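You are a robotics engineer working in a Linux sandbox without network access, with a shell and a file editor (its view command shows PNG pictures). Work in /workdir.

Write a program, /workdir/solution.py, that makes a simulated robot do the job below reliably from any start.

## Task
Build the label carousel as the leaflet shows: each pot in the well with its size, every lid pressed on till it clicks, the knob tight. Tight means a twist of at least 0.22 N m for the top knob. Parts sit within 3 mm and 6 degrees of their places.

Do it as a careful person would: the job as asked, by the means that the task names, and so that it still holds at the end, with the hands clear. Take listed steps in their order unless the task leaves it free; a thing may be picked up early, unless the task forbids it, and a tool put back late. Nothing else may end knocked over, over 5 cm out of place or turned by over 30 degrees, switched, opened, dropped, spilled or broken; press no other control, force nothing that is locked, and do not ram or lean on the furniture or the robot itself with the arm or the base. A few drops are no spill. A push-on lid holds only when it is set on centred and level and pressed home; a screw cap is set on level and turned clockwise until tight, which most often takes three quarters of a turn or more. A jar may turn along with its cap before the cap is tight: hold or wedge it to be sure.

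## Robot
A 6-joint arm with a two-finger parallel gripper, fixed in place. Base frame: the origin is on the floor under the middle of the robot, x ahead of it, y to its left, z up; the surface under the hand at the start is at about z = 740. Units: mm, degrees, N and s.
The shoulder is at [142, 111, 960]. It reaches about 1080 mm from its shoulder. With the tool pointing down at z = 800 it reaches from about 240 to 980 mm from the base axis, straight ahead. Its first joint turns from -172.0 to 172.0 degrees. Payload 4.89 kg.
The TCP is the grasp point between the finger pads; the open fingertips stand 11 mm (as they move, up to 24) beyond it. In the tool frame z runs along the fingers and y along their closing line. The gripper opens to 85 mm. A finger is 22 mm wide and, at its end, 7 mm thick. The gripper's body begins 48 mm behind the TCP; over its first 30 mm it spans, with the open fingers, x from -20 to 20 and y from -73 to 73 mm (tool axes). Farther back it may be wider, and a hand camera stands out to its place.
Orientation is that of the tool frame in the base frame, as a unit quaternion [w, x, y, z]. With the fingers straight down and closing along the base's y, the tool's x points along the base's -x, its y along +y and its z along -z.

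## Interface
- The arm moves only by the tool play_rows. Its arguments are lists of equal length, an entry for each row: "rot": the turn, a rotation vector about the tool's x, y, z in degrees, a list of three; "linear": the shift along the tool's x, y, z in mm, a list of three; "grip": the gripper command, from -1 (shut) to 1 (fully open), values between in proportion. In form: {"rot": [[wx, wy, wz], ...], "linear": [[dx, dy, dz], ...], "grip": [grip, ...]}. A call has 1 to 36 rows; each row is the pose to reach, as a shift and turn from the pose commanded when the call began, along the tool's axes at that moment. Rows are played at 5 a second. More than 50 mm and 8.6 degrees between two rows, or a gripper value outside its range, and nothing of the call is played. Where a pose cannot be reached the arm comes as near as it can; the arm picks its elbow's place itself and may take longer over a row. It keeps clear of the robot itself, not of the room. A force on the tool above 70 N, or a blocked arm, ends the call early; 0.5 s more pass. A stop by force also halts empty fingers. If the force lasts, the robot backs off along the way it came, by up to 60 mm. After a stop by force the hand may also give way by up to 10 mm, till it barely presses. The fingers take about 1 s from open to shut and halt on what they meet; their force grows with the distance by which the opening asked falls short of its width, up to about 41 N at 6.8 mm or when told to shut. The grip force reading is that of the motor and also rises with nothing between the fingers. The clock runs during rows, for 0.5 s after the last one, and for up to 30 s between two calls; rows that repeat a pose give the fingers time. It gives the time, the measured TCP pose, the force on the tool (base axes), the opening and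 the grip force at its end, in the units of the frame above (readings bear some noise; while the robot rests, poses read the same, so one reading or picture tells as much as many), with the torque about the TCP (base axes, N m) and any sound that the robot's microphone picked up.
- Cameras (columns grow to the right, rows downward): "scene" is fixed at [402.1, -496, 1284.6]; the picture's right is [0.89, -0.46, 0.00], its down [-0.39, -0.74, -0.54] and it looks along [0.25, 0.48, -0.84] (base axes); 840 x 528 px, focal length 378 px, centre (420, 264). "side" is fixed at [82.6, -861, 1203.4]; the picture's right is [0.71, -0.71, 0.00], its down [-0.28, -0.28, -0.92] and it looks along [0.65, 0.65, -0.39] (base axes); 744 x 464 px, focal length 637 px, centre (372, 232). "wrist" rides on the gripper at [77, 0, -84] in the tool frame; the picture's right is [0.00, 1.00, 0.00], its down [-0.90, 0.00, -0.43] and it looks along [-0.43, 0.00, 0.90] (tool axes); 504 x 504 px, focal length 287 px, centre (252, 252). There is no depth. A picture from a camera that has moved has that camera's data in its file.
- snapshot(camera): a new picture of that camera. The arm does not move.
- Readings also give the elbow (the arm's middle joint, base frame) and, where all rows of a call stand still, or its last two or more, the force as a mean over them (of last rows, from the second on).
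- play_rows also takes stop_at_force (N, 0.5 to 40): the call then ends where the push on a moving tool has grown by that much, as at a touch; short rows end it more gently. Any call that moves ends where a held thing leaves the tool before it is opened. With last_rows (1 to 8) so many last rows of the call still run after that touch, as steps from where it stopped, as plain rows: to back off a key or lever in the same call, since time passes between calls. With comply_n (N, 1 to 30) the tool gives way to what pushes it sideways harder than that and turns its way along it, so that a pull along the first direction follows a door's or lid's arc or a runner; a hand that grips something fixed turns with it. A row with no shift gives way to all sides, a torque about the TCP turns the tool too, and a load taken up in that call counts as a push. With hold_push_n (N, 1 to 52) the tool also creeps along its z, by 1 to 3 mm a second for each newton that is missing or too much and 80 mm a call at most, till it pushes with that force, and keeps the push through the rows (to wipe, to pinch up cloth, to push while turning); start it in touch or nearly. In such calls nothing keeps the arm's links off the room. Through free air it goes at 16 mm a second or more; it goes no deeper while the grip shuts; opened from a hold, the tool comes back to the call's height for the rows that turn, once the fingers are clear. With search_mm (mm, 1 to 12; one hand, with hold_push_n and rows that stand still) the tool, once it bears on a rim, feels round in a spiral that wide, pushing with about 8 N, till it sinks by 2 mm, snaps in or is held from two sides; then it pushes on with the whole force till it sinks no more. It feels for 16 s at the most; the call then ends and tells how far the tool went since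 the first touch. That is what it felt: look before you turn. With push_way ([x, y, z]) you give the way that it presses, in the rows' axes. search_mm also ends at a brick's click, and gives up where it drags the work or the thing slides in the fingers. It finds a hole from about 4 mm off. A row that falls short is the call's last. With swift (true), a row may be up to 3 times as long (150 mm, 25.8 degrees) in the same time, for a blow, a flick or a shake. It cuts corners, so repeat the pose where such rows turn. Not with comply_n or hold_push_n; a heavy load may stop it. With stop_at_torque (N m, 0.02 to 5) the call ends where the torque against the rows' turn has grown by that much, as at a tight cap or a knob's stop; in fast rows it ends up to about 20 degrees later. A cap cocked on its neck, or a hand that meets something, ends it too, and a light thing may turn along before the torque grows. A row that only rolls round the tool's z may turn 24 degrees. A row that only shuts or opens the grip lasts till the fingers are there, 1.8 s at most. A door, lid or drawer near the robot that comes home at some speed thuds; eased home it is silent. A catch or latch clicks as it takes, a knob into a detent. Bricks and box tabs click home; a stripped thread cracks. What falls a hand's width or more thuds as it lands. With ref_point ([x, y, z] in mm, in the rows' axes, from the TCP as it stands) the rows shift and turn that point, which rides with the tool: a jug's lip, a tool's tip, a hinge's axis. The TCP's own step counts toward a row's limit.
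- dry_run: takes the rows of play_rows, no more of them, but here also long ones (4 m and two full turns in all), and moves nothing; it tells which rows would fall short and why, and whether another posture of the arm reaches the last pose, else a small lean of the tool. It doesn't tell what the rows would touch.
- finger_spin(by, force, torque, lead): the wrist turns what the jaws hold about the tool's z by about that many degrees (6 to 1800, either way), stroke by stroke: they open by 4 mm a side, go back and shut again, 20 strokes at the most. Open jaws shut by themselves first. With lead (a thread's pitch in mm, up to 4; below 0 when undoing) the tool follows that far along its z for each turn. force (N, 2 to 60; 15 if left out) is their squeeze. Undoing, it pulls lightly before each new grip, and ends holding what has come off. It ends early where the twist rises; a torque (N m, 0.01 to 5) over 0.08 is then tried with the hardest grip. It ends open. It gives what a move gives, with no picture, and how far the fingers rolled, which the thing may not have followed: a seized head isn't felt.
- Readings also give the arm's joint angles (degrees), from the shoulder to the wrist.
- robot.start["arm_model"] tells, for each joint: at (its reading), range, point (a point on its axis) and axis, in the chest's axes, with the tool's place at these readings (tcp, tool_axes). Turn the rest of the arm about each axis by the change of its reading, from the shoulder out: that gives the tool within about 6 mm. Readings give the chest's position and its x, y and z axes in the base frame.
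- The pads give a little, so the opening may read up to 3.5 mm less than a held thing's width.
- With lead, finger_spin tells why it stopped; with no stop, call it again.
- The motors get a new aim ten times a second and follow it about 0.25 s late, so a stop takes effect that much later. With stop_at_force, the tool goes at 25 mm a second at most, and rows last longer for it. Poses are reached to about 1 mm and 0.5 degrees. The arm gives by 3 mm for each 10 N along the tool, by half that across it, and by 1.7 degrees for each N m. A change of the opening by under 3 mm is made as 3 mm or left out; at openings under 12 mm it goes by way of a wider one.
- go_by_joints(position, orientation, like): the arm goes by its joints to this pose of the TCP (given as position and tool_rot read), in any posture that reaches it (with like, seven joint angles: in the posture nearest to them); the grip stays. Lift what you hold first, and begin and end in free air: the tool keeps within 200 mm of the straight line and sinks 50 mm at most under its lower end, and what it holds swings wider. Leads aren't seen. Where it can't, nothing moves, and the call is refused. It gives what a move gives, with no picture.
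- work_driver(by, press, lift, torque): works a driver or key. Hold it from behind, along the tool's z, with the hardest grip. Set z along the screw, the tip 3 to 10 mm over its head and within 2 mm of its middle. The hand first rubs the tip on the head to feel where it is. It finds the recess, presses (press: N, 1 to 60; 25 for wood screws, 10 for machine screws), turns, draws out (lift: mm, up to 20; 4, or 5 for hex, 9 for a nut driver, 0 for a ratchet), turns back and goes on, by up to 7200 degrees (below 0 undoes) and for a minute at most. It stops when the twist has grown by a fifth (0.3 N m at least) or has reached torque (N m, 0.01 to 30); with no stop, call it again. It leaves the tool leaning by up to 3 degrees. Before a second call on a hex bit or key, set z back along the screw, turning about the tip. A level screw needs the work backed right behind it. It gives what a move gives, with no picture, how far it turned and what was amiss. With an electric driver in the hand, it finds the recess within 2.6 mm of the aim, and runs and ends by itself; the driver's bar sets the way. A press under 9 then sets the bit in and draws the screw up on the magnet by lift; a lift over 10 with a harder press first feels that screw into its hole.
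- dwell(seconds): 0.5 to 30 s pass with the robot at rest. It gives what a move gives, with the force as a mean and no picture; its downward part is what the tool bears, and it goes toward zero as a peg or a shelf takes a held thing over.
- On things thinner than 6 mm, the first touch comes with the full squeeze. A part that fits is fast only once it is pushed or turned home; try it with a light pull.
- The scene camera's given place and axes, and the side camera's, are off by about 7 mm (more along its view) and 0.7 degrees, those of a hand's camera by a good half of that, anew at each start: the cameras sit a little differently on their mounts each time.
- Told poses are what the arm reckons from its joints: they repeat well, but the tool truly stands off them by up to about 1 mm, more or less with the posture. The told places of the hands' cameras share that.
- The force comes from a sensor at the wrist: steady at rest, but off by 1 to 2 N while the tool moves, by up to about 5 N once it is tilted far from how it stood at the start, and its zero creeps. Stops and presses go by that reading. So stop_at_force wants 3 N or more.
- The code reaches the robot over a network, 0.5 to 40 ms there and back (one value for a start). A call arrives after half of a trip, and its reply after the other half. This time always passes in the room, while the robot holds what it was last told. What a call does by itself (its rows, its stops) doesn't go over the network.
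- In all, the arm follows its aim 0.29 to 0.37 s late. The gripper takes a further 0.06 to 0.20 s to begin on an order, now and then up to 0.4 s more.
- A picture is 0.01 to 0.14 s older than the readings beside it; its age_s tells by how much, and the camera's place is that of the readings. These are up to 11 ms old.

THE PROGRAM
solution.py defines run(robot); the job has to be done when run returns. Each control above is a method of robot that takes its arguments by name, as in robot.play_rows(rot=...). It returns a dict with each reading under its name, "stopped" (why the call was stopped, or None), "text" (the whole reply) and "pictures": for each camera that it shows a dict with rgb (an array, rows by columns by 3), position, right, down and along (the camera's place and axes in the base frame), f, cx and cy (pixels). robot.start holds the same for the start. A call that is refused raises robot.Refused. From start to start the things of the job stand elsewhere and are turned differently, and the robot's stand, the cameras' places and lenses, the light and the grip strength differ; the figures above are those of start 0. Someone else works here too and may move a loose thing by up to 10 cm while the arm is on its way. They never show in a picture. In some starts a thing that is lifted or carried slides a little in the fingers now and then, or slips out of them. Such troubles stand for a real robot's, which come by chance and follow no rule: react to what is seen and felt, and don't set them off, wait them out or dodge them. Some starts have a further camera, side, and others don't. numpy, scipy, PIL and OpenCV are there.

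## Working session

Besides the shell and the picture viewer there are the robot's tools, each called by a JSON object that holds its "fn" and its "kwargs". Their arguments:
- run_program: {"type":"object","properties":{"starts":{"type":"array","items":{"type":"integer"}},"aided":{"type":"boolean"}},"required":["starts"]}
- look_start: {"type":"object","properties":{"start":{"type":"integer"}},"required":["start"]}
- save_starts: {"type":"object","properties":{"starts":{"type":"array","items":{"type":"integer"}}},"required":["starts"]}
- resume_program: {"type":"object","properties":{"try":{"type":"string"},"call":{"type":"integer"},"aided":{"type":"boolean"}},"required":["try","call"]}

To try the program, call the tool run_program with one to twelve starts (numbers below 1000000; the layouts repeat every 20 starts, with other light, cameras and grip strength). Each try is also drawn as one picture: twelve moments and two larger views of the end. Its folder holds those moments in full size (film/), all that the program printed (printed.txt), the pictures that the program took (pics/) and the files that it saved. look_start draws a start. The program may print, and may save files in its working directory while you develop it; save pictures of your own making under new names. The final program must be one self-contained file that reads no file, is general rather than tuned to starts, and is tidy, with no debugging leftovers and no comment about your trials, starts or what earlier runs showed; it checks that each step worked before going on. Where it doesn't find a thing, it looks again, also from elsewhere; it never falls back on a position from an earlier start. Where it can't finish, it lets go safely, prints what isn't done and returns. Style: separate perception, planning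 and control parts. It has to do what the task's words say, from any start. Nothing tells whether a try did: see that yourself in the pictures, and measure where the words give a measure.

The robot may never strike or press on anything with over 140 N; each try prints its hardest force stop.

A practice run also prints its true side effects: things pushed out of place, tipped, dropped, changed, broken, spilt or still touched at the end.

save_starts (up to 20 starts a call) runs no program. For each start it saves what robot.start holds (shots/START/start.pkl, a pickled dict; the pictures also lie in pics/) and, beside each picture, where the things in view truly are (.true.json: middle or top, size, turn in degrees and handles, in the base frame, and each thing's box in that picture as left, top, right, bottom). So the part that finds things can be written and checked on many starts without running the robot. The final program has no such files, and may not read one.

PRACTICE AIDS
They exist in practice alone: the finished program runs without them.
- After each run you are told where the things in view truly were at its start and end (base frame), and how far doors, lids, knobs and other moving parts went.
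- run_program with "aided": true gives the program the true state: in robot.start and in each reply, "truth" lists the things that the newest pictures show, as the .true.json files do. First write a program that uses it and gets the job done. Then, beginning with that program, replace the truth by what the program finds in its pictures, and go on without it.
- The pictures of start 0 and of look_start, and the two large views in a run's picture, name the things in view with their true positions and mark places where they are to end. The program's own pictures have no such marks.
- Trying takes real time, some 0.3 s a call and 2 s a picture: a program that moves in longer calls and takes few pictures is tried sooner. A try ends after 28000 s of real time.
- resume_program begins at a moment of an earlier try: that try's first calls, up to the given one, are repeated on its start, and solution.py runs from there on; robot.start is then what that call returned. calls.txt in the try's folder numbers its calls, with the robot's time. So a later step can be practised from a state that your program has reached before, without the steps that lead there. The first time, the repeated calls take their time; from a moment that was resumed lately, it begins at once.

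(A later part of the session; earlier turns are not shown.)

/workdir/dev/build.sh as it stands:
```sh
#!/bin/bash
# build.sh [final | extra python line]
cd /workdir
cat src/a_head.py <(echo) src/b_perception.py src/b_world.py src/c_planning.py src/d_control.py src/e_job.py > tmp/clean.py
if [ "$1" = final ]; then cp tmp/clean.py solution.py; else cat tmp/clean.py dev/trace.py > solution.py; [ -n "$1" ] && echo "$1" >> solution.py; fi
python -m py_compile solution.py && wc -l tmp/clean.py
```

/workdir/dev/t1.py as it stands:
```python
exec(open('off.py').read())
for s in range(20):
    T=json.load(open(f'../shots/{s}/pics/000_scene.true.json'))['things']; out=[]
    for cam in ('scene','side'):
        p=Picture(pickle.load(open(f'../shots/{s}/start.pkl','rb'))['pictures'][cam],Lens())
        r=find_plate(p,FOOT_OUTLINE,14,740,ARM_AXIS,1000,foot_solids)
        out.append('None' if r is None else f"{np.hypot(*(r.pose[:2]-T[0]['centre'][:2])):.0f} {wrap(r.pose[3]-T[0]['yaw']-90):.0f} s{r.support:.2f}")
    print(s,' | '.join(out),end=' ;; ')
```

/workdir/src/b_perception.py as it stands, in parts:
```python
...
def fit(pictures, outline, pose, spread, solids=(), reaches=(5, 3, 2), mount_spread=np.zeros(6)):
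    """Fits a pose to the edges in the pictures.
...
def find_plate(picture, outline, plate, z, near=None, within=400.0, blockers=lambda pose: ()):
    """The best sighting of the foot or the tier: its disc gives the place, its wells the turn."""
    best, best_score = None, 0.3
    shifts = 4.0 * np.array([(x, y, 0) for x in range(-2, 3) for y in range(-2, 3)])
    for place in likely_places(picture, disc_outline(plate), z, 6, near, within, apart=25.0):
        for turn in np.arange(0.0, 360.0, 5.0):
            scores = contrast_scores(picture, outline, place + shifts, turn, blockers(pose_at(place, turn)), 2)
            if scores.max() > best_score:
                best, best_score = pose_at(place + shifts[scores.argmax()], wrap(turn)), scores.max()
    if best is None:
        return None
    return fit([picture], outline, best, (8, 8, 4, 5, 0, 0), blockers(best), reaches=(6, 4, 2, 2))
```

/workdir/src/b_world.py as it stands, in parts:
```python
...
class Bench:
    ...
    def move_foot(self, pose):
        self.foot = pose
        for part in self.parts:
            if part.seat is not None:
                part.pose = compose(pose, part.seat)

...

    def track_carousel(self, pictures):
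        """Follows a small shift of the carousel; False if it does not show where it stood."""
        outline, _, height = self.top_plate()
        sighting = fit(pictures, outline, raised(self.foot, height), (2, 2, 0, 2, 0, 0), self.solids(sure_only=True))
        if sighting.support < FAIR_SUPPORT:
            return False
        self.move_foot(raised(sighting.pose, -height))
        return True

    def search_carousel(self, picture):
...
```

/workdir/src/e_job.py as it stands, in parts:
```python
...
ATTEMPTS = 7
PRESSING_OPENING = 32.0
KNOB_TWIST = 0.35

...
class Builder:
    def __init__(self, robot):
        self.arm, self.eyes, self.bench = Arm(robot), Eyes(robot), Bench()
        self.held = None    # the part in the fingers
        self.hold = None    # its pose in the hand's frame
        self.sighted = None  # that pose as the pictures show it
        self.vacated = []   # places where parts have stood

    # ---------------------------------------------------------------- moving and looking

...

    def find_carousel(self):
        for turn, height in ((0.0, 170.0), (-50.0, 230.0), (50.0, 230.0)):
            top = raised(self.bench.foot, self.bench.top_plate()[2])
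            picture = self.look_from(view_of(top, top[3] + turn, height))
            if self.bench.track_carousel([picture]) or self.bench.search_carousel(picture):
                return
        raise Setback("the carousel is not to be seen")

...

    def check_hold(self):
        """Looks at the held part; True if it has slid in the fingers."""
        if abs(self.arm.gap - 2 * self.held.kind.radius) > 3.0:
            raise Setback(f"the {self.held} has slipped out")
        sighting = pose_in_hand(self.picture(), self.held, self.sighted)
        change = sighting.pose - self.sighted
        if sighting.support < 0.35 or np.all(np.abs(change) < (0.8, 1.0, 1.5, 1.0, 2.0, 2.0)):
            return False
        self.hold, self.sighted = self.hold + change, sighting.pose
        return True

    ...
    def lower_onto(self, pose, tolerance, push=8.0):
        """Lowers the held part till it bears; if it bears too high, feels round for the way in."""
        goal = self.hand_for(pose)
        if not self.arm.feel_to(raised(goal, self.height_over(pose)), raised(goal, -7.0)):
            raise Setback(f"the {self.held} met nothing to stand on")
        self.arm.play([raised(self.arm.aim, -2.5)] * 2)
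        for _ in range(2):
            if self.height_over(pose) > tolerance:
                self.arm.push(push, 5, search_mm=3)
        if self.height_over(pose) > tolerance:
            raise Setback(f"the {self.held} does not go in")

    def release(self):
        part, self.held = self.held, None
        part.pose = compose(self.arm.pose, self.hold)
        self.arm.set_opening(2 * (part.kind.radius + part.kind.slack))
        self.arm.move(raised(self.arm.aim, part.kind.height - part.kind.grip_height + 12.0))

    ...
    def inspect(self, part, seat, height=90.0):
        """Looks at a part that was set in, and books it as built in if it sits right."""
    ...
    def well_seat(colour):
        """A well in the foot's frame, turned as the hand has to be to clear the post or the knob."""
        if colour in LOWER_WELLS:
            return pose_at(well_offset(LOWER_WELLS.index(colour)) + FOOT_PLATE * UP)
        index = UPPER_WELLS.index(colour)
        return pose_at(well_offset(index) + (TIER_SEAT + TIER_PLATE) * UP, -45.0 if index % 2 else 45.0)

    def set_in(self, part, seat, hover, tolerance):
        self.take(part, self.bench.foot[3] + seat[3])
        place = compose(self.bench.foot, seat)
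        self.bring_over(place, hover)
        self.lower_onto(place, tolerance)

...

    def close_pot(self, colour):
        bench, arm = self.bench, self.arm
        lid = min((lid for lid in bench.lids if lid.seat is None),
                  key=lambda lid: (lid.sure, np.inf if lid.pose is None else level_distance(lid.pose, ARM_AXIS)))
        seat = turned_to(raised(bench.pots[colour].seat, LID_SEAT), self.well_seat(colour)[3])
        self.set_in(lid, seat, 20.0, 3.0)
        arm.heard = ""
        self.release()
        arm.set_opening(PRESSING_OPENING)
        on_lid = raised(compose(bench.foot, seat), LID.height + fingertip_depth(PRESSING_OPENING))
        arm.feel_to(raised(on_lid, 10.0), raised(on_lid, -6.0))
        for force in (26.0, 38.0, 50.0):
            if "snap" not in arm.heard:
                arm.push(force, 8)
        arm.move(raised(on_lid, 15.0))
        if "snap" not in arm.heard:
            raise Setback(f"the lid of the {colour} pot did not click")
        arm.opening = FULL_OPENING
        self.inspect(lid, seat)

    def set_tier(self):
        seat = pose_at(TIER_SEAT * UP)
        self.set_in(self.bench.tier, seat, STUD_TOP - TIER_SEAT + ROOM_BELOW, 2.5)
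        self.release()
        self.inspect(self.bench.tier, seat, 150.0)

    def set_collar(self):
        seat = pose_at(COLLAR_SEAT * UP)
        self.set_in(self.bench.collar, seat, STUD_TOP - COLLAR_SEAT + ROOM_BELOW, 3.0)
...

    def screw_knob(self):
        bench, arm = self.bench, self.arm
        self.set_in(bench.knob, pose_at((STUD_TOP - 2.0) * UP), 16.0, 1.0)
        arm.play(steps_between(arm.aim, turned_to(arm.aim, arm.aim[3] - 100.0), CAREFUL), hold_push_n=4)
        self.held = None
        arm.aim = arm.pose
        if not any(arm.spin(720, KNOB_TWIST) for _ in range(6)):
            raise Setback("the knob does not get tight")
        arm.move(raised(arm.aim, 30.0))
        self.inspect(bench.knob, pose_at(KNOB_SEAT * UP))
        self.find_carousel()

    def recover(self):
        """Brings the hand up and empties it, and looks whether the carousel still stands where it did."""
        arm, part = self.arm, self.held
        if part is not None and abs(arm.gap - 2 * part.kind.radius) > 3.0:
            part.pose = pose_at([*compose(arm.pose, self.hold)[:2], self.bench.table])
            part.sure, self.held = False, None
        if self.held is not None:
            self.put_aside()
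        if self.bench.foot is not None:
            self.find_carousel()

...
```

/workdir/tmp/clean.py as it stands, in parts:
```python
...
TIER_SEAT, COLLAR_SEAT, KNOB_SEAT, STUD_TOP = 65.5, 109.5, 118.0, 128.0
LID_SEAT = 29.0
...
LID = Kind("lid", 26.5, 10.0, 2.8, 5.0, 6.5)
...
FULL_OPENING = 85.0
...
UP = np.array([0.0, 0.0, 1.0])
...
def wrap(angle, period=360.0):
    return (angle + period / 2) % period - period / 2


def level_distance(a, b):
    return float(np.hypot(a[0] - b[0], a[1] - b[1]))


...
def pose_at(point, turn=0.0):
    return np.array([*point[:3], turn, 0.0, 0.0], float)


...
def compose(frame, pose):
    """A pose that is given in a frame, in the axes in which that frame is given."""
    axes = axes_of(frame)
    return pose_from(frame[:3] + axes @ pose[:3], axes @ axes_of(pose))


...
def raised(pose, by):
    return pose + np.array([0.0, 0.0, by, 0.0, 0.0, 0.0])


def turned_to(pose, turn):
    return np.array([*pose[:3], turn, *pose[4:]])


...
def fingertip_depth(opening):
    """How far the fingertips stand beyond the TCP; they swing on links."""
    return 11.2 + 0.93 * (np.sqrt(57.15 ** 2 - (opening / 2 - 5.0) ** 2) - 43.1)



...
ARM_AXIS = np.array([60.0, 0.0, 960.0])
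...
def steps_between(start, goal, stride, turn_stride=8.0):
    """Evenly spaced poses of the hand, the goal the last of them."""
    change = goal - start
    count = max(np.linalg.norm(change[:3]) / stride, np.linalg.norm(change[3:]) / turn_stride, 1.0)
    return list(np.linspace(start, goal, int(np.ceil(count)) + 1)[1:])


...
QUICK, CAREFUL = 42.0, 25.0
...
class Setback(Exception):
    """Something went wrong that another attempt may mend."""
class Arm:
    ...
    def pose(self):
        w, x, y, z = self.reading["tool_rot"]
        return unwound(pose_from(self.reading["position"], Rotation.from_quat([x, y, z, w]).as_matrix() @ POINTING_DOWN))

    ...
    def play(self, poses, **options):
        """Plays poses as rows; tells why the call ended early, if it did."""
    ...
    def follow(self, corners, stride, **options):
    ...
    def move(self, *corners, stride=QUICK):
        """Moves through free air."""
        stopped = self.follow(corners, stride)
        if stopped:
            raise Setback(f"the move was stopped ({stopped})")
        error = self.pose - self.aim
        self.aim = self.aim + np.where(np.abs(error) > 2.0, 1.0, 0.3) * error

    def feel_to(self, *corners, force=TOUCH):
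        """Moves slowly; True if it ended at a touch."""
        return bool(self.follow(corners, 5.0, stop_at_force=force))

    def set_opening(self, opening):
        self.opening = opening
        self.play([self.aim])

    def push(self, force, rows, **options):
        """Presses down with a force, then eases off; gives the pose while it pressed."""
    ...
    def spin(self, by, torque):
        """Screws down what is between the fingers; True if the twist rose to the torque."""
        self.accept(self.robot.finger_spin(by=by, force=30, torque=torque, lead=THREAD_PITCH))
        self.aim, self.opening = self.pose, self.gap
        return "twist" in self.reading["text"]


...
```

```bash
cd /workdir/src; python - <<'E'
s=open('b_perception.py').read()
s=s.replace("best, best_score = None, 0.3","best, best_score = None, 0.18")
open('b_perception.py','w').write(s)
s=open('b_world.py').read()
s=s.replace('''        self.move_foot(raised(sighting.pose, -height))
        return True
''','''        if level_distance(sighting.pose, self.foot) > 0.8 or abs(wrap(sighting.pose[3] - self.foot[3])) > 0.8:
            self.move_foot(raised(sighting.pose, -height))
        return True
''')
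s=s.replace("def track_carousel(self, pictures):","def track_carousel(self, picture):").replace("sighting = fit(pictures, outline, raised(self.foot, height)","sighting = fit([picture], outline, raised(self.foot, height)")
open('b_world.py','w').write(s)
s=open('e_job.py').read()
s=s.replace("track_carousel([picture])","track_carousel(picture)")
s=s.replace("PRESSING_OPENING = 32.0\nKNOB_TWIST = 0.35","KNOB_TWIST = 0.4")
a=s.index('    def close_pot('); b=s.index('    def set_tier(')
s=s[:a]+'''    def close_pot(self, colour):
        bench = self.bench
        if colour not in self.closed:
            lid = min((lid for lid in bench.lids if lid.seat is None),
                      key=lambda lid: (lid.sure, np.inf if lid.pose is None else level_distance(lid.pose, ARM_AXIS)))
            seat = turned_to(raised(bench.pots[colour].seat, LID_SEAT), self.well_seat(colour)[3])
            self.arm.heard = ""
            self.set_in(lid, seat, 20.0, 3.0)
            self.release()
            if not self.press_lid(compose(bench.foot, seat)):
                lid.sure = False
                raise Setback("the lid did not click")
            lid.pose, lid.seat = compose(bench.foot, seat), seat
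            self.closed.add(colour)
        self.find_carousel()

    def press_lid(self, place):
        """Presses on a lid with the shut fingers, harder each time; True once it has clicked."""
        arm, touching = self.arm, raised(place, LID.height + fingertip_depth(0.0))
        arm.set_opening(0.0)
        arm.feel_to(raised(touching, 8.0), raised(touching, -6.0))
        for force in (28.0, 40.0, 52.0):
            if "snap" not in arm.heard:
                arm.push(force, 6)
        arm.follow([raised(touching, 15.0)], QUICK)
        return "snap" in arm.heard

'''+s[b:]
s=s.replace('''        self.vacated = []   # places where parts have stood
''','''        self.vacated = []   # places where parts have stood
        self.closed = set()  # colours of the pots whose lids have clicked
''')
s=s.replace('''    def find_carousel(self):
''','''    def find_carousel(self):
        self.arm.opening = FULL_OPENING
''')
s=s.replace('''        if abs(self.arm.gap - 2 * self.held.kind.radius) > 3.0:
            raise Setback(f"the {self.held} has slipped out")
        sighting''','''        self.require_hold()
        sighting''')
s=s.replace('''    def check_hold(self):''','''    def holds(self):
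        return self.held is not None and abs(self.arm.gap - 2 * self.held.kind.radius) < 3.0

    def require_hold(self):
        if not self.holds():
            raise Setback(f"the {self.held} has slipped out")

    def check_hold(self):''')
s=s.replace('''        self.arm.play([raised(self.arm.aim, -2.5)] * 2)
''','''        self.require_hold()
        self.arm.play([raised(self.arm.aim, -2.5)] * 2)
''')
s=s.replace("if part is not None and abs(arm.gap - 2 * part.kind.radius) > 3.0:","if part is not None and not self.holds():")
a=s.index('    def screw_knob('); b=s.index('    def recover(')
s=s[:a]+'''    def screw_knob(self):
        bench, arm = self.bench, self.arm
        self.set_in(bench.knob, pose_at((STUD_TOP - 2.0) * UP), 16.0, 1.2)
        arm.play(steps_between(arm.aim, turned_to(arm.aim, arm.aim[3] - 150.0), CAREFUL, 20.0), hold_push_n=4)
        arm.aim = arm.pose
        arm.play([raised(arm.aim, 4.0)] * 3)
        arm.play([raised(arm.aim, -3.0)] * 2)
        self.held = None
        if not any(arm.spin(720, KNOB_TWIST) for _ in range(6)):
            raise Setback("the knob does not get tight")
        arm.set_opening(0.0)
        arm.play([turned_to(arm.aim, arm.aim[3] - k) for k in range(2, 21, 2)], stop_at_torque=0.35)
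        arm.set_opening(50.0)
        arm.move(raised(arm.aim, 30.0))
        self.inspect(bench.knob, pose_at(KNOB_SEAT * UP))
        self.find_carousel()

'''+s[b:]
open('e_job.py','w').write(s)
E
cd ../dev; python t1.py | tr ';' '\n' | grep -E "^ ?14|None"; ./build.sh
```

```text
 14 None | 10 -0 s0.83 
1317 tmp/clean.py
```

{"fn": "run_program", "kwargs": {"starts": [0,2]}}

```text
start 0: the program ran to its end; ended at 808 s after 394 calls; force stops 0; side effects: none; picture: runs/013_start0/film.png
truly, at the start (base frame, mm): carousel foot middle [641.0, -222.0, 804.0], turned -94.0 degrees; upper tier middle [855.0, -230.0, 762.0], turned -90.0 degrees; label pot middle [705.0, 15.0, 762.0], turned -109.0 degrees; label pot middle [625.0, -67.0, 762.0], turned -75.0 degrees; label pot middle [785.0, 97.0, 762.0], turned -90.0 degrees; label pot middle [625.0, 97.0, 762.0], turned -108.0 degrees; label pot middle [785.0, 15.0, 762.0], turned -94.0 degrees; label pot middle [625.0, 15.0, 762.0], turned -75.0 degrees; label pot middle [705.0, -67.0, 762.0], turned -106.0 degrees; label pot middle [705.0, 97.0, 762.0], turned -67.0 degrees; collar middle [627.0, -387.0, 748.0], turned -95.0 degrees; pot lid middle [620.0, -469.0, 749.0], turned 175.0 degrees; pot lid middle [614.0, -550.0, 749.0], turned 175.0 degrees; pot lid middle [706.0, -393.0, 749.0], turned 175.0 degrees; pot lid middle [700.0, -475.0, 749.0], turned 175.0 degrees; pot lid middle [693.0, -557.0, 749.0], turned 175.0 degrees
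truly, at the end (base frame, mm): carousel foot middle [619.0, -220.0, 804.0], turned -94.0 degrees; upper tier middle [619.0, -220.0, 828.0], turned -94.0 degrees; label pot middle [582.0, -179.0, 772.0], turned -110.0 degrees; label pot middle [576.0, -257.0, 772.0], turned -75.0 degrees; label pot middle [655.0, -262.0, 772.0], turned -93.0 degrees; label pot middle [660.0, -183.0, 772.0], turned -105.0 degrees; label pot middle [583.0, -179.0, 828.0], turned -94.0 degrees; label pot middle [577.0, -256.0, 828.0], turned -72.0 degrees; label pot middle [655.0, -263.0, 828.0], turned -105.0 degrees; label pot middle [660.0, -184.0, 828.0], turned -67.0 degrees; collar middle [619.0, -220.0, 854.0], turned -95.0 degrees; pot lid middle [655.0, -262.0, 788.0], turned 173.0 degrees; pot lid middle [660.0, -183.0, 788.0], turned 145.0 degrees; pot lid middle [576.0, -257.0, 788.0], turned 151.0 degrees; pot lid middle [582.0, -179.0, 788.0], turned 175.0 degrees; pot lid middle [577.0, -256.0, 844.0], turned 175.0 degrees
The carousel is built.
clock 807.8 calls 394 cpu 24

start 2: the program ran to its end; ended at 786 s after 410 calls; force stops 0; side effects: none; picture: runs/013_start2/film.png
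truly, at the start (base frame, mm): carousel foot middle [591.0, -388.0, 804.0], turned -92.0 degrees; upper tier middle [805.0, -376.0, 762.0], turned -83.0 degrees; label pot middle [655.0, -135.0, 762.0], turned -109.0 degrees; label pot middle [575.0, -217.0, 762.0], turned -75.0 degrees; label pot middle [735.0, -53.0, 762.0], turned -90.0 degrees; label pot middle [575.0, -53.0, 762.0], turned -108.0 degrees; label pot middle [735.0, -135.0, 762.0], turned -94.0 degrees; label pot middle [575.0, -135.0, 762.0], turned -75.0 degrees; label pot middle [655.0, -217.0, 762.0], turned -106.0 degrees; label pot middle [655.0, -53.0, 762.0], turned -67.0 degrees; collar middle [575.0, -543.0, 748.0], turned -90.0 degrees; pot lid middle [575.0, -625.0, 749.0], turned 180.0 degrees; pot lid middle [575.0, -707.0, 749.0], turned 180.0 degrees; pot lid middle [655.0, -543.0, 749.0], turned 180.0 degrees; pot lid middle [655.0, -625.0, 749.0], turned 180.0 degrees; pot lid middle [655.0, -707.0, 749.0], turned 180.0 degrees
truly, at the end (base frame, mm): carousel foot middle [576.0, -385.0, 804.0], turned -89.0 degrees; upper tier middle [576.0, -385.0, 828.0], turned -89.0 degrees; label pot middle [536.0, -347.0, 772.0], turned -106.0 degrees; label pot middle [537.0, -426.0, 772.0], turned -73.0 degrees; label pot middle [615.0, -424.0, 772.0], turned -86.0 degrees; label pot middle [614.0, -345.0, 772.0], turned -105.0 degrees; label pot middle [536.0, -346.0, 828.0], turned -94.0 degrees; label pot middle [538.0, -424.0, 828.0], turned -78.0 degrees; label pot middle [617.0, -425.0, 828.0], turned -104.0 degrees; label pot middle [616.0, -345.0, 828.0], turned -74.0 degrees; collar middle [575.0, -385.0, 854.0], turned -89.0 degrees; pot lid middle [537.0, -426.0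, 788.0], turned -180.0 degrees; pot lid middle [617.0, -425.0, 844.0], turned 173.0 degrees; pot lid middle [615.0, -424.0, 788.0], turned -146.0 degrees; pot lid middle [614.0, -345.0, 788.0], turned -179.0 degrees; pot lid middle [616.0, -345.0, 844.0], turned -180.0 degrees
The carousel is built.
clock 785.6 calls 410 cpu 23
```

```bash
cd /workdir/runs/013_start0; awk '/===== upper tier/,/===== pink pot/' log.txt | grep -v -E "snap wrist|<measure>|update|<close_on>" | cut -c1-235; grep "hold_push_n': 28" log.txt | cut -c1-170
```

```text
[170  264.4] ===== upper tier
[171  266.7]   play n8  [ 806.9 -227.3  890.6   -3.6    0.     0. ] F [0.35, 0.45, -0.09] Tz 0.0 gap 85.0 0.0
[172  266.7] plan_grasp tier at [ 853.5 -231.   741.     0.1    0.     0. ] -> [ 853.5 -231.   782.7    0.1    0.     0. ] open 45.0 room 100.0 (0.0s)
[173  268.4]   play n4  [ 853.2 -230.7  821.9    0.2    0.1    0.2] F [0.27, 0.01, -0.21] Tz 0.0 gap 45.1 0.1
[175  271.5]   play n12 {'stop_at_force': 4.0} [ 854.8 -230.4  780.7    0.2    0.1    0.2] F [-0.07, 0.24, 0.29] Tz 0.01 gap 45.1 0.0
[176  273.1]   play n1  [ 854.8 -230.4  780.7    0.2    0.1    0.1] F [-0.15, 0.15, 0.48] Tz 0.01 gap 26.2 40.2
[177  273.1] fit <pose_in_hand> pics[177] [  0.1  -0.5 -41.6   0.2   0.5   0.3] d[-0.   0.  -0.   0.1  0.6  0.5] s0.77 (0.0s)
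[177  273.1] close_on tier True hold [  0.2  -0.5 -41.5   0.1  -0.1  -0.1] (0.1s)
[178  276.0]   play n11  [ 761.5 -226.7  920.5   -1.     0.3    0.3] F [0.3, 0.7, -1.2] Tz -0.01 gap 26.2 41.1
[179  278.7]   play n10  [ 622.  -221.4  921.1   -3.2    0.2    0.3] F [-0.02, 0.88, -0.98] Tz 0.0 gap 26.2 41.0
[180  278.7] fit <pose_in_hand> pics[180] [  0.2  -0.5 -41.5   0.1   0.6   0.2] d[ 0.  -0.   0.1 -0.   0.1 -0.1] s0.76 (0.0s)
[180  278.7] height_over 74.7 off [0.1 0.2] (0.0s)
[181  281.7]   play n11 {'stop_at_force': 4.0} [ 622.  -221.7  878.1   -3.2    0.2    0.3] F [-0.1, 0.1, -1.3] Tz 0.01 gap 26.2 40.7
[182  284.0]   play n10 {'stop_at_force': 4.0} [ 621.9 -221.2  846.7   -3.2    0.1    0.3] F [0.3, 0.4, 0.3] Tz 0.02 gap 26.2 41.0 stopped in row 9: the force on the tool changed by as much as was asked; the commanded pose now lies on 
[183  285.1]   play n2  [ 621.9 -221.2  846.7   -3.2    0.1    0.2] F [-0.6, 1.1, 4.7] Tz 0.01 gap 26.2 40.7
[183  285.1] height_over 0.3 off [0.1 0.3] (0.0s)
[183  285.1] height_over 0.3 off [0.1 0.3] (0.0s)
[183  285.1] height_over 0.3 off [0.1 0.3] (0.0s)
[184  287.2]   play n1  [ 621.9 -221.2  846.8   -3.2    0.2    0.3] F [0.11, 0.56, -0.23] Tz 0.02 gap 44.8 0.1
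[185  288.5]   play n3  [ 621.9 -221.   882.    -3.2    0.1    0.3] F [-0.76, 0.89, -0.04] Tz -0.01 gap 44.8 0.1
[186  290.3]   play n5  [ 574.3 -218.9  954.5   -3.2   -0.    -0.1] F [-0.86, 0.54, -0.4] Tz 0.0 gap 44.8 0.0
[187  290.3] fit <inspect> pics[187] [ 621.4 -221.9  805.7   -3.3   -0.1   -0.3] d[-0.4  0.   0.9 -0.1 -0.1 -0.3] s0.90 (0.0s)
[187  290.3] fit <inspect> pics[187] [ 621.7 -221.9  804.9   -3.3    0.     0. ] d[ 0.3 -0.   0.   0.1  0.   0. ] s0.90 (0.0s)
[187  290.3] inspect tier seat [-0.1  0.  65.5  0.   0.   0. ] off [-0.1  0. ] (0.1s)
[187  290.3] ===== collar
[188  292.4]   play n7  [ 577.8 -385.7  893.8   -3.2   -0.    -0.1] F [0.03, -0.02, -0.04] Tz 0.0 gap 44.8 0.0
[189  292.4] plan_grasp collar at [ 625.4 -387.8  744.4    0.     0.     0. ] -> [ 625.4 -387.8  770.6   -3.3    0.     0. ] open 41.0 room 14.4 (0.1s)
[190  294.3]   play n5  [ 625.  -387.8  790.5   -3.2   -0.    -0.1] F [0.4, 0.41, -0.22] Tz 0.02 gap 40.9 0.0
[192  296.9]   play n9 {'stop_at_force': 4.0} [ 626.4 -387.3  770.1   -3.2   -0.    -0.1] F [0.55, 0.33, 0.13] Tz 0.0 gap 40.9 0.0
[193  299.1]   play n1  [ 626.4 -387.4  770.2   -3.2   -0.    -0.1] F [0.47, 0.29, 0.29] Tz 0.0 gap 26.9 31.6
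[194  299.1] fit <pose_in_hand> pics[194] [ -0.5  -0.3 -26.4   0.   -0.   -0.4] d[-0.2  0.   0.3  0.  -0.  -0.5] s1.00 (0.0s)
[194  299.1] close_on collar True hold [ -0.3  -0.3 -26.8   0.    0.    0.1] (0.1s)
[195  303.0]   play n16  [ 621.8 -221.6  906.5   -3.2   -0.    -0.1] F [0.22, 0.69, -0.71] Tz 0.0 gap 26.9 31.6
[196  303.0] fit <pose_in_hand> pics[196] [ -1.   -0.4 -26.    0.    0.   -0.1] d[-0.6 -0.   0.4  0.   0.   0.2] s0.97 (0.0s)
[196  303.0] height_over 30.9 off [-0.2  0. ] (0.0s)
[197  305.8]   play n12 {'stop_at_force': 4.0} [ 622.  -221.8  876.1   -3.2   -0.    -0.1] F [0.2, 0.7, 0.2] Tz 0.02 gap 26.9 31.4 stopped in row 11: the force on the tool changed by as much as was asked; the commanded pose now lies on
[198  306.9]   play n2  [ 622.  -221.8  876.1   -3.2   -0.    -0.1] F [-0.7, 1.2, 4.3] Tz 0.01 gap 26.9 31.6
[198  306.9] height_over 0.5 off [-0.  -0.2] (0.0s)
[198  306.9] height_over 0.5 off [-0.  -0.2] (0.0s)
[198  306.9] height_over 0.5 off [-0.  -0.2] (0.0s)
[199  308.6]   play n1  [ 622.  -221.8  876.1   -3.2   -0.    -0.1] F [0.06, 0.46, 0.03] Tz 0.02 gap 40.9 0.1
[200  309.9]   play n3  [ 621.8 -221.9  892.    -3.2   -0.    -0.1] F [-0.08, 0.78, -0.63] Tz -0.01 gap 40.9 0.0
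[201  311.9]   play n6  [ 606.1 -220.8  938.6   -3.2   -0.    -0.1] F [-0.5, 0.36, -0.47] Tz -0.02 gap 40.9 0.1
[202  311.9] fit <track_carousel> pics[202] [ 621.8 -221.8  804.9   -3.3    0.     0. ] d[-0.   0.1  0.  -0.   0.   0. ] s0.91 (0.0s)
[202  311.9] fit <inspect> pics[202] [ 621.4 -222.2  849.6   -3.3   -0.5   -2.4] d[-0.4 -0.2  0.7  0.  -0.5 -2.4] s0.98 (0.0s)
[202  311.9] fit <inspect> pics[202] [ 621.5 -222.1  848.9   -3.3    0.     0. ] d[0.1 0.1 0.  0.  0.  0. ] s0.96 (0.0s)
[202  311.9] inspect collar seat [ -0.2  -0.2 109.5   0.    0.    0. ] off [-0.2 -0.2] (0.1s)
[202  311.9] ===== knob
[203  314.4]   play n9  [736.7 -64.2 891.1  -3.2  -0.   -0.1] F [0.07, 0.35, 0.14] Tz 0.02 gap 40.9 0.1
[204  314.4] plan_grasp knob at [785.  -68.  741.1   0.    0.    0. ] -> [785.  -68.  769.2  -3.3   0.    0. ] open 48.4 room 22.2 (0.1s)
[205  316.4]   play n5  [784.8 -68.4 800.8  -3.2   0.    0.1] F [0.59, 0.57, -0.25] Tz 0.02 gap 48.6 0.0
[207  319.3]   play n11 {'stop_at_force': 4.0} [786.3 -67.8 767.1  -3.2   0.    0.1] F [0.24, 0.34, 0.13] Tz 0.02 gap 48.6 0.0
[208  321.5]   play n1  [786.3 -67.9 767.4  -3.2   0.    0.1] F [0.07, 0.09, 0.48] Tz 0.01 gap 33.9 39.9
[209  321.5] fit <pose_in_hand> pics[209] [ -0.5  -0.4 -26.6   0.   -0.   -2.2] d[-0.6  0.1  1.6  0.  -0.  -2.1] s0.96 (0.0s)
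[209  321.5] close_on knob True hold [  0.1  -0.5 -28.2   0.   -0.   -0.1] (0.1s)
[210  326.1]   play n19  [ 621.3 -221.7  909.6   -3.2    0.     0.1] F [0.01, 0.46, -0.61] Tz 0.0 gap 33.9 39.0
[211  326.1] fit <pose_in_hand> pics[211] [ -0.8  -0.4 -26.1   0.   -0.   -1.7] d[-0.3 -0.   0.5  0.   0.   0.5] s0.87 (0.0s)
[211  326.1] height_over 16.0 off [-0.4 -0.3] (0.0s)
[212  328.4]   play n9 {'stop_at_force': 4.0} [ 621.8 -221.5  891.3   -3.2    0.     0.1] F [-0.2, 0.6, 0.4] Tz -0.01 gap 33.9 39.4 stopped in row 8: the force on the tool changed by as much as was asked; the commanded pose now lies on
[213  329.5]   play n2  [ 621.8 -221.5  891.3   -3.2    0.     0. ] F [-0.9, 1.2, 4.7] Tz 0.01 gap 33.9 40.2
[213  329.5] height_over -2.3 off [ 0.1 -0.1] (0.0s)
[213  329.5] height_over -2.3 off [ 0.1 -0.1] (0.0s)
[213  329.5] height_over -2.3 off [ 0.1 -0.1] (0.0s)
[214  331.9]   play n8 {'hold_push_n': 4} [ 622.2 -222.   890.6 -153.4   -0.1    0.1] F [-0.1, 0.8, 5.2] Tz 0.03 gap 33.2 37.0
[215  333.2]   play n3  [ 622.  -221.8  892.5 -153.2   -0.     0.1] F [-0.14, 0.78, 0.01] Tz 0.0 gap 33.2 37.3
[216  334.3]   play n2  [ 621.7 -221.8  890.8 -153.2   -0.     0.1] F [-0.4, 1.7, 3.2] Tz 0.01 gap 33.2 36.9
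[217  389.1]   fing n0 {'by': 720, 'force': 30, 'torque': 0.4, 'lead': 1.25} [ 622.3 -221.4  889.  -152.8    0.3   -0.2] F [-0.54, 0.3, 0.19] Tz 0.01 gap 50.0 0.0 fingers rolled: 720.0 strokes: 5
[218  445.4]   fing n0 {'by': 720, 'force': 30, 'torque': 0.4, 'lead': 1.25} [ 622.6 -221.5  887.9 -152.3    0.1    0.1] F [-0.01, 0.3, -0.9] Tz 0.0 gap 48.6 0.0 fingers rolled: 720.0 strokes: 5
[219  502.3]   fing n0 {'by': 720, 'force': 30, 'torque': 0.4, 'lead': 1.25} [ 621.9 -221.8  886.1 -152.     0.4   -0. ] F [-0.18, 0.42, -0.07] Tz 0.01 gap 49.3 0.1 fingers rolled: 720.0 strokes: 5
[220  527.9]   fing n0 {'by': 720, 'force': 30, 'torque': 0.4, 'lead': 1.25} [ 621.7 -220.7  886.3  -36.4    0.3    0.3] F [0.02, 0.69, 0.0] Tz 0.0 gap 49.3 0.0 fingers rolled: 59.0 strokes: 3 stopped: the twist at the wrist rose to th
[221  530.1]   play n1  [ 621.6 -220.8  886.3  -36.4    0.2    0.3] F [-0.09, 0.35, 0.41] Tz -0.02 gap 32.9 40.8
[222  531.1]   play n10 {'stop_at_torque': 0.35} [ 621.7 -220.8  886.3  -36.8    0.2    0.3] F [0.1, 0.4, 0.4] Tz -0.11 gap 33.2 40.6 stopped in row 3: the torque grew by the amount asked; the commanded pose is now the measured one
[223  532.2]   play n1  [ 621.7 -220.8  886.3  -36.4    0.2    0.3] F [0.0, 0.63, 0.33] Tz -0.01 gap 50.0 0.1
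[224  533.5]   play n3  [ 622.  -220.8  916.8  -36.4    0.2    0.3] F [-0.26, 0.8, -0.24] Tz -0.01 gap 50.0 0.0
[225  535.6]   play n7  [ 606.4 -220.9  947.6   -2.7    0.     0.1] F [-0.03, 0.24, -0.54] Tz -0.01 gap 50.0 0.0
[226  535.6] fit <track_carousel> pics[226] [ 621.6 -221.8  804.9   -3.4    0.     0. ] d[-0.1  0.1  0.  -0.1  0.   0. ] s0.82 (0.0s)
[226  535.6] fit <inspect> pics[226] [ 622.8 -222.1  855.7   -3.3   -0.5   -2.5] d[ 1.1 -0.1 -1.6  0.  -0.5 -2.5] s0.81 (0.0s)
[226  535.6] fit <inspect> pics[226] [ 621.5 -221.8  857.4   -3.3    0.     0. ] d[-1.3  0.3  0.   0.   0.   0. ] s0.73 (0.0s)
[226  535.6] inspect knob seat [ -0.2   0.1 118.    0.    0.    0. ] off [-0.2  0.1] (0.1s)
[227  537.2]   play n4  [ 564.  -219.1  974.9   -2.7    0.     0.1] F [-0.59, 0.63, -0.28] Tz -0.01 gap 85.0 0.1
[228  537.2] fit <track_carousel> pics[228] [ 622.  -221.9  804.9   -3.4    0.     0. ] d[ 0.2  0.   0.  -0.2  0.   0. ] s0.89 (0.0s)
[228  537.2] ===== pink pot
[104  163.2]   play n6 {'hold_push_n': 28.0} [ 677.1 -266.2  816.    -3.7   -0.2   -0.1] F [-3.87, 4.08, 20.81] Tz 0.0 gap 0.0 31.4 heard: snap
[124  193.7]   play n6 {'hold_push_n': 28.0} [ 591.8 -258.5  816.1   -1.9   -0.    -0.1] F [-1.44, 2.7, 21.05] Tz 0.01 gap 0.0 31.0 heard: snap
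[145  226.2]   play n6 {'hold_push_n': 28.0} [ 673.2 -182.   816.6   -2.2   -0.1    0. ] F [-4.33, 2.6, 21.19] Tz 0.02 gap 0.0 30.8 heard: snap
[166  259.9]   play n6 {'hold_push_n': 28.0} [ 585.5 -180.5  816.    -3.4   -0.1   -0.1] F [-3.93, 3.06, 21.0] Tz 0.02 gap 0.0 31.0 heard: snap
[314  687.1]   play n6 {'hold_push_n': 28.0} [ 655.9 -263.3  872.2  -48.7   -0.3   -0. ] F [-3.83, 3.7, 20.73] Tz 0.01 gap 0.0 31.2 heard: snap
[335  719.7]   play n6 {'hold_push_n': 28.0} [ 576.3 -256.7  872.3   41.     0.     0. ] F [-3.35, 2.91, 21.49] Tz 0.0 gap 0.0 30.4 heard: snap
[356  752.3]   play n6 {'hold_push_n': 28.0} [ 661.  -184.3  872.4   41.1    0.1   -0.2] F [-4.61, 3.18, 21.01] Tz 0.02 gap 0.0 30.9 heard: snap
[389  801.7]   play n6 {'hold_push_n': 28.0} [ 582.  -180.2  872.2  -49.     0.    -0.3] F [-3.74, 3.49, 21.33] Tz 0.01 gap 0.0 30.7 heard: snap
```

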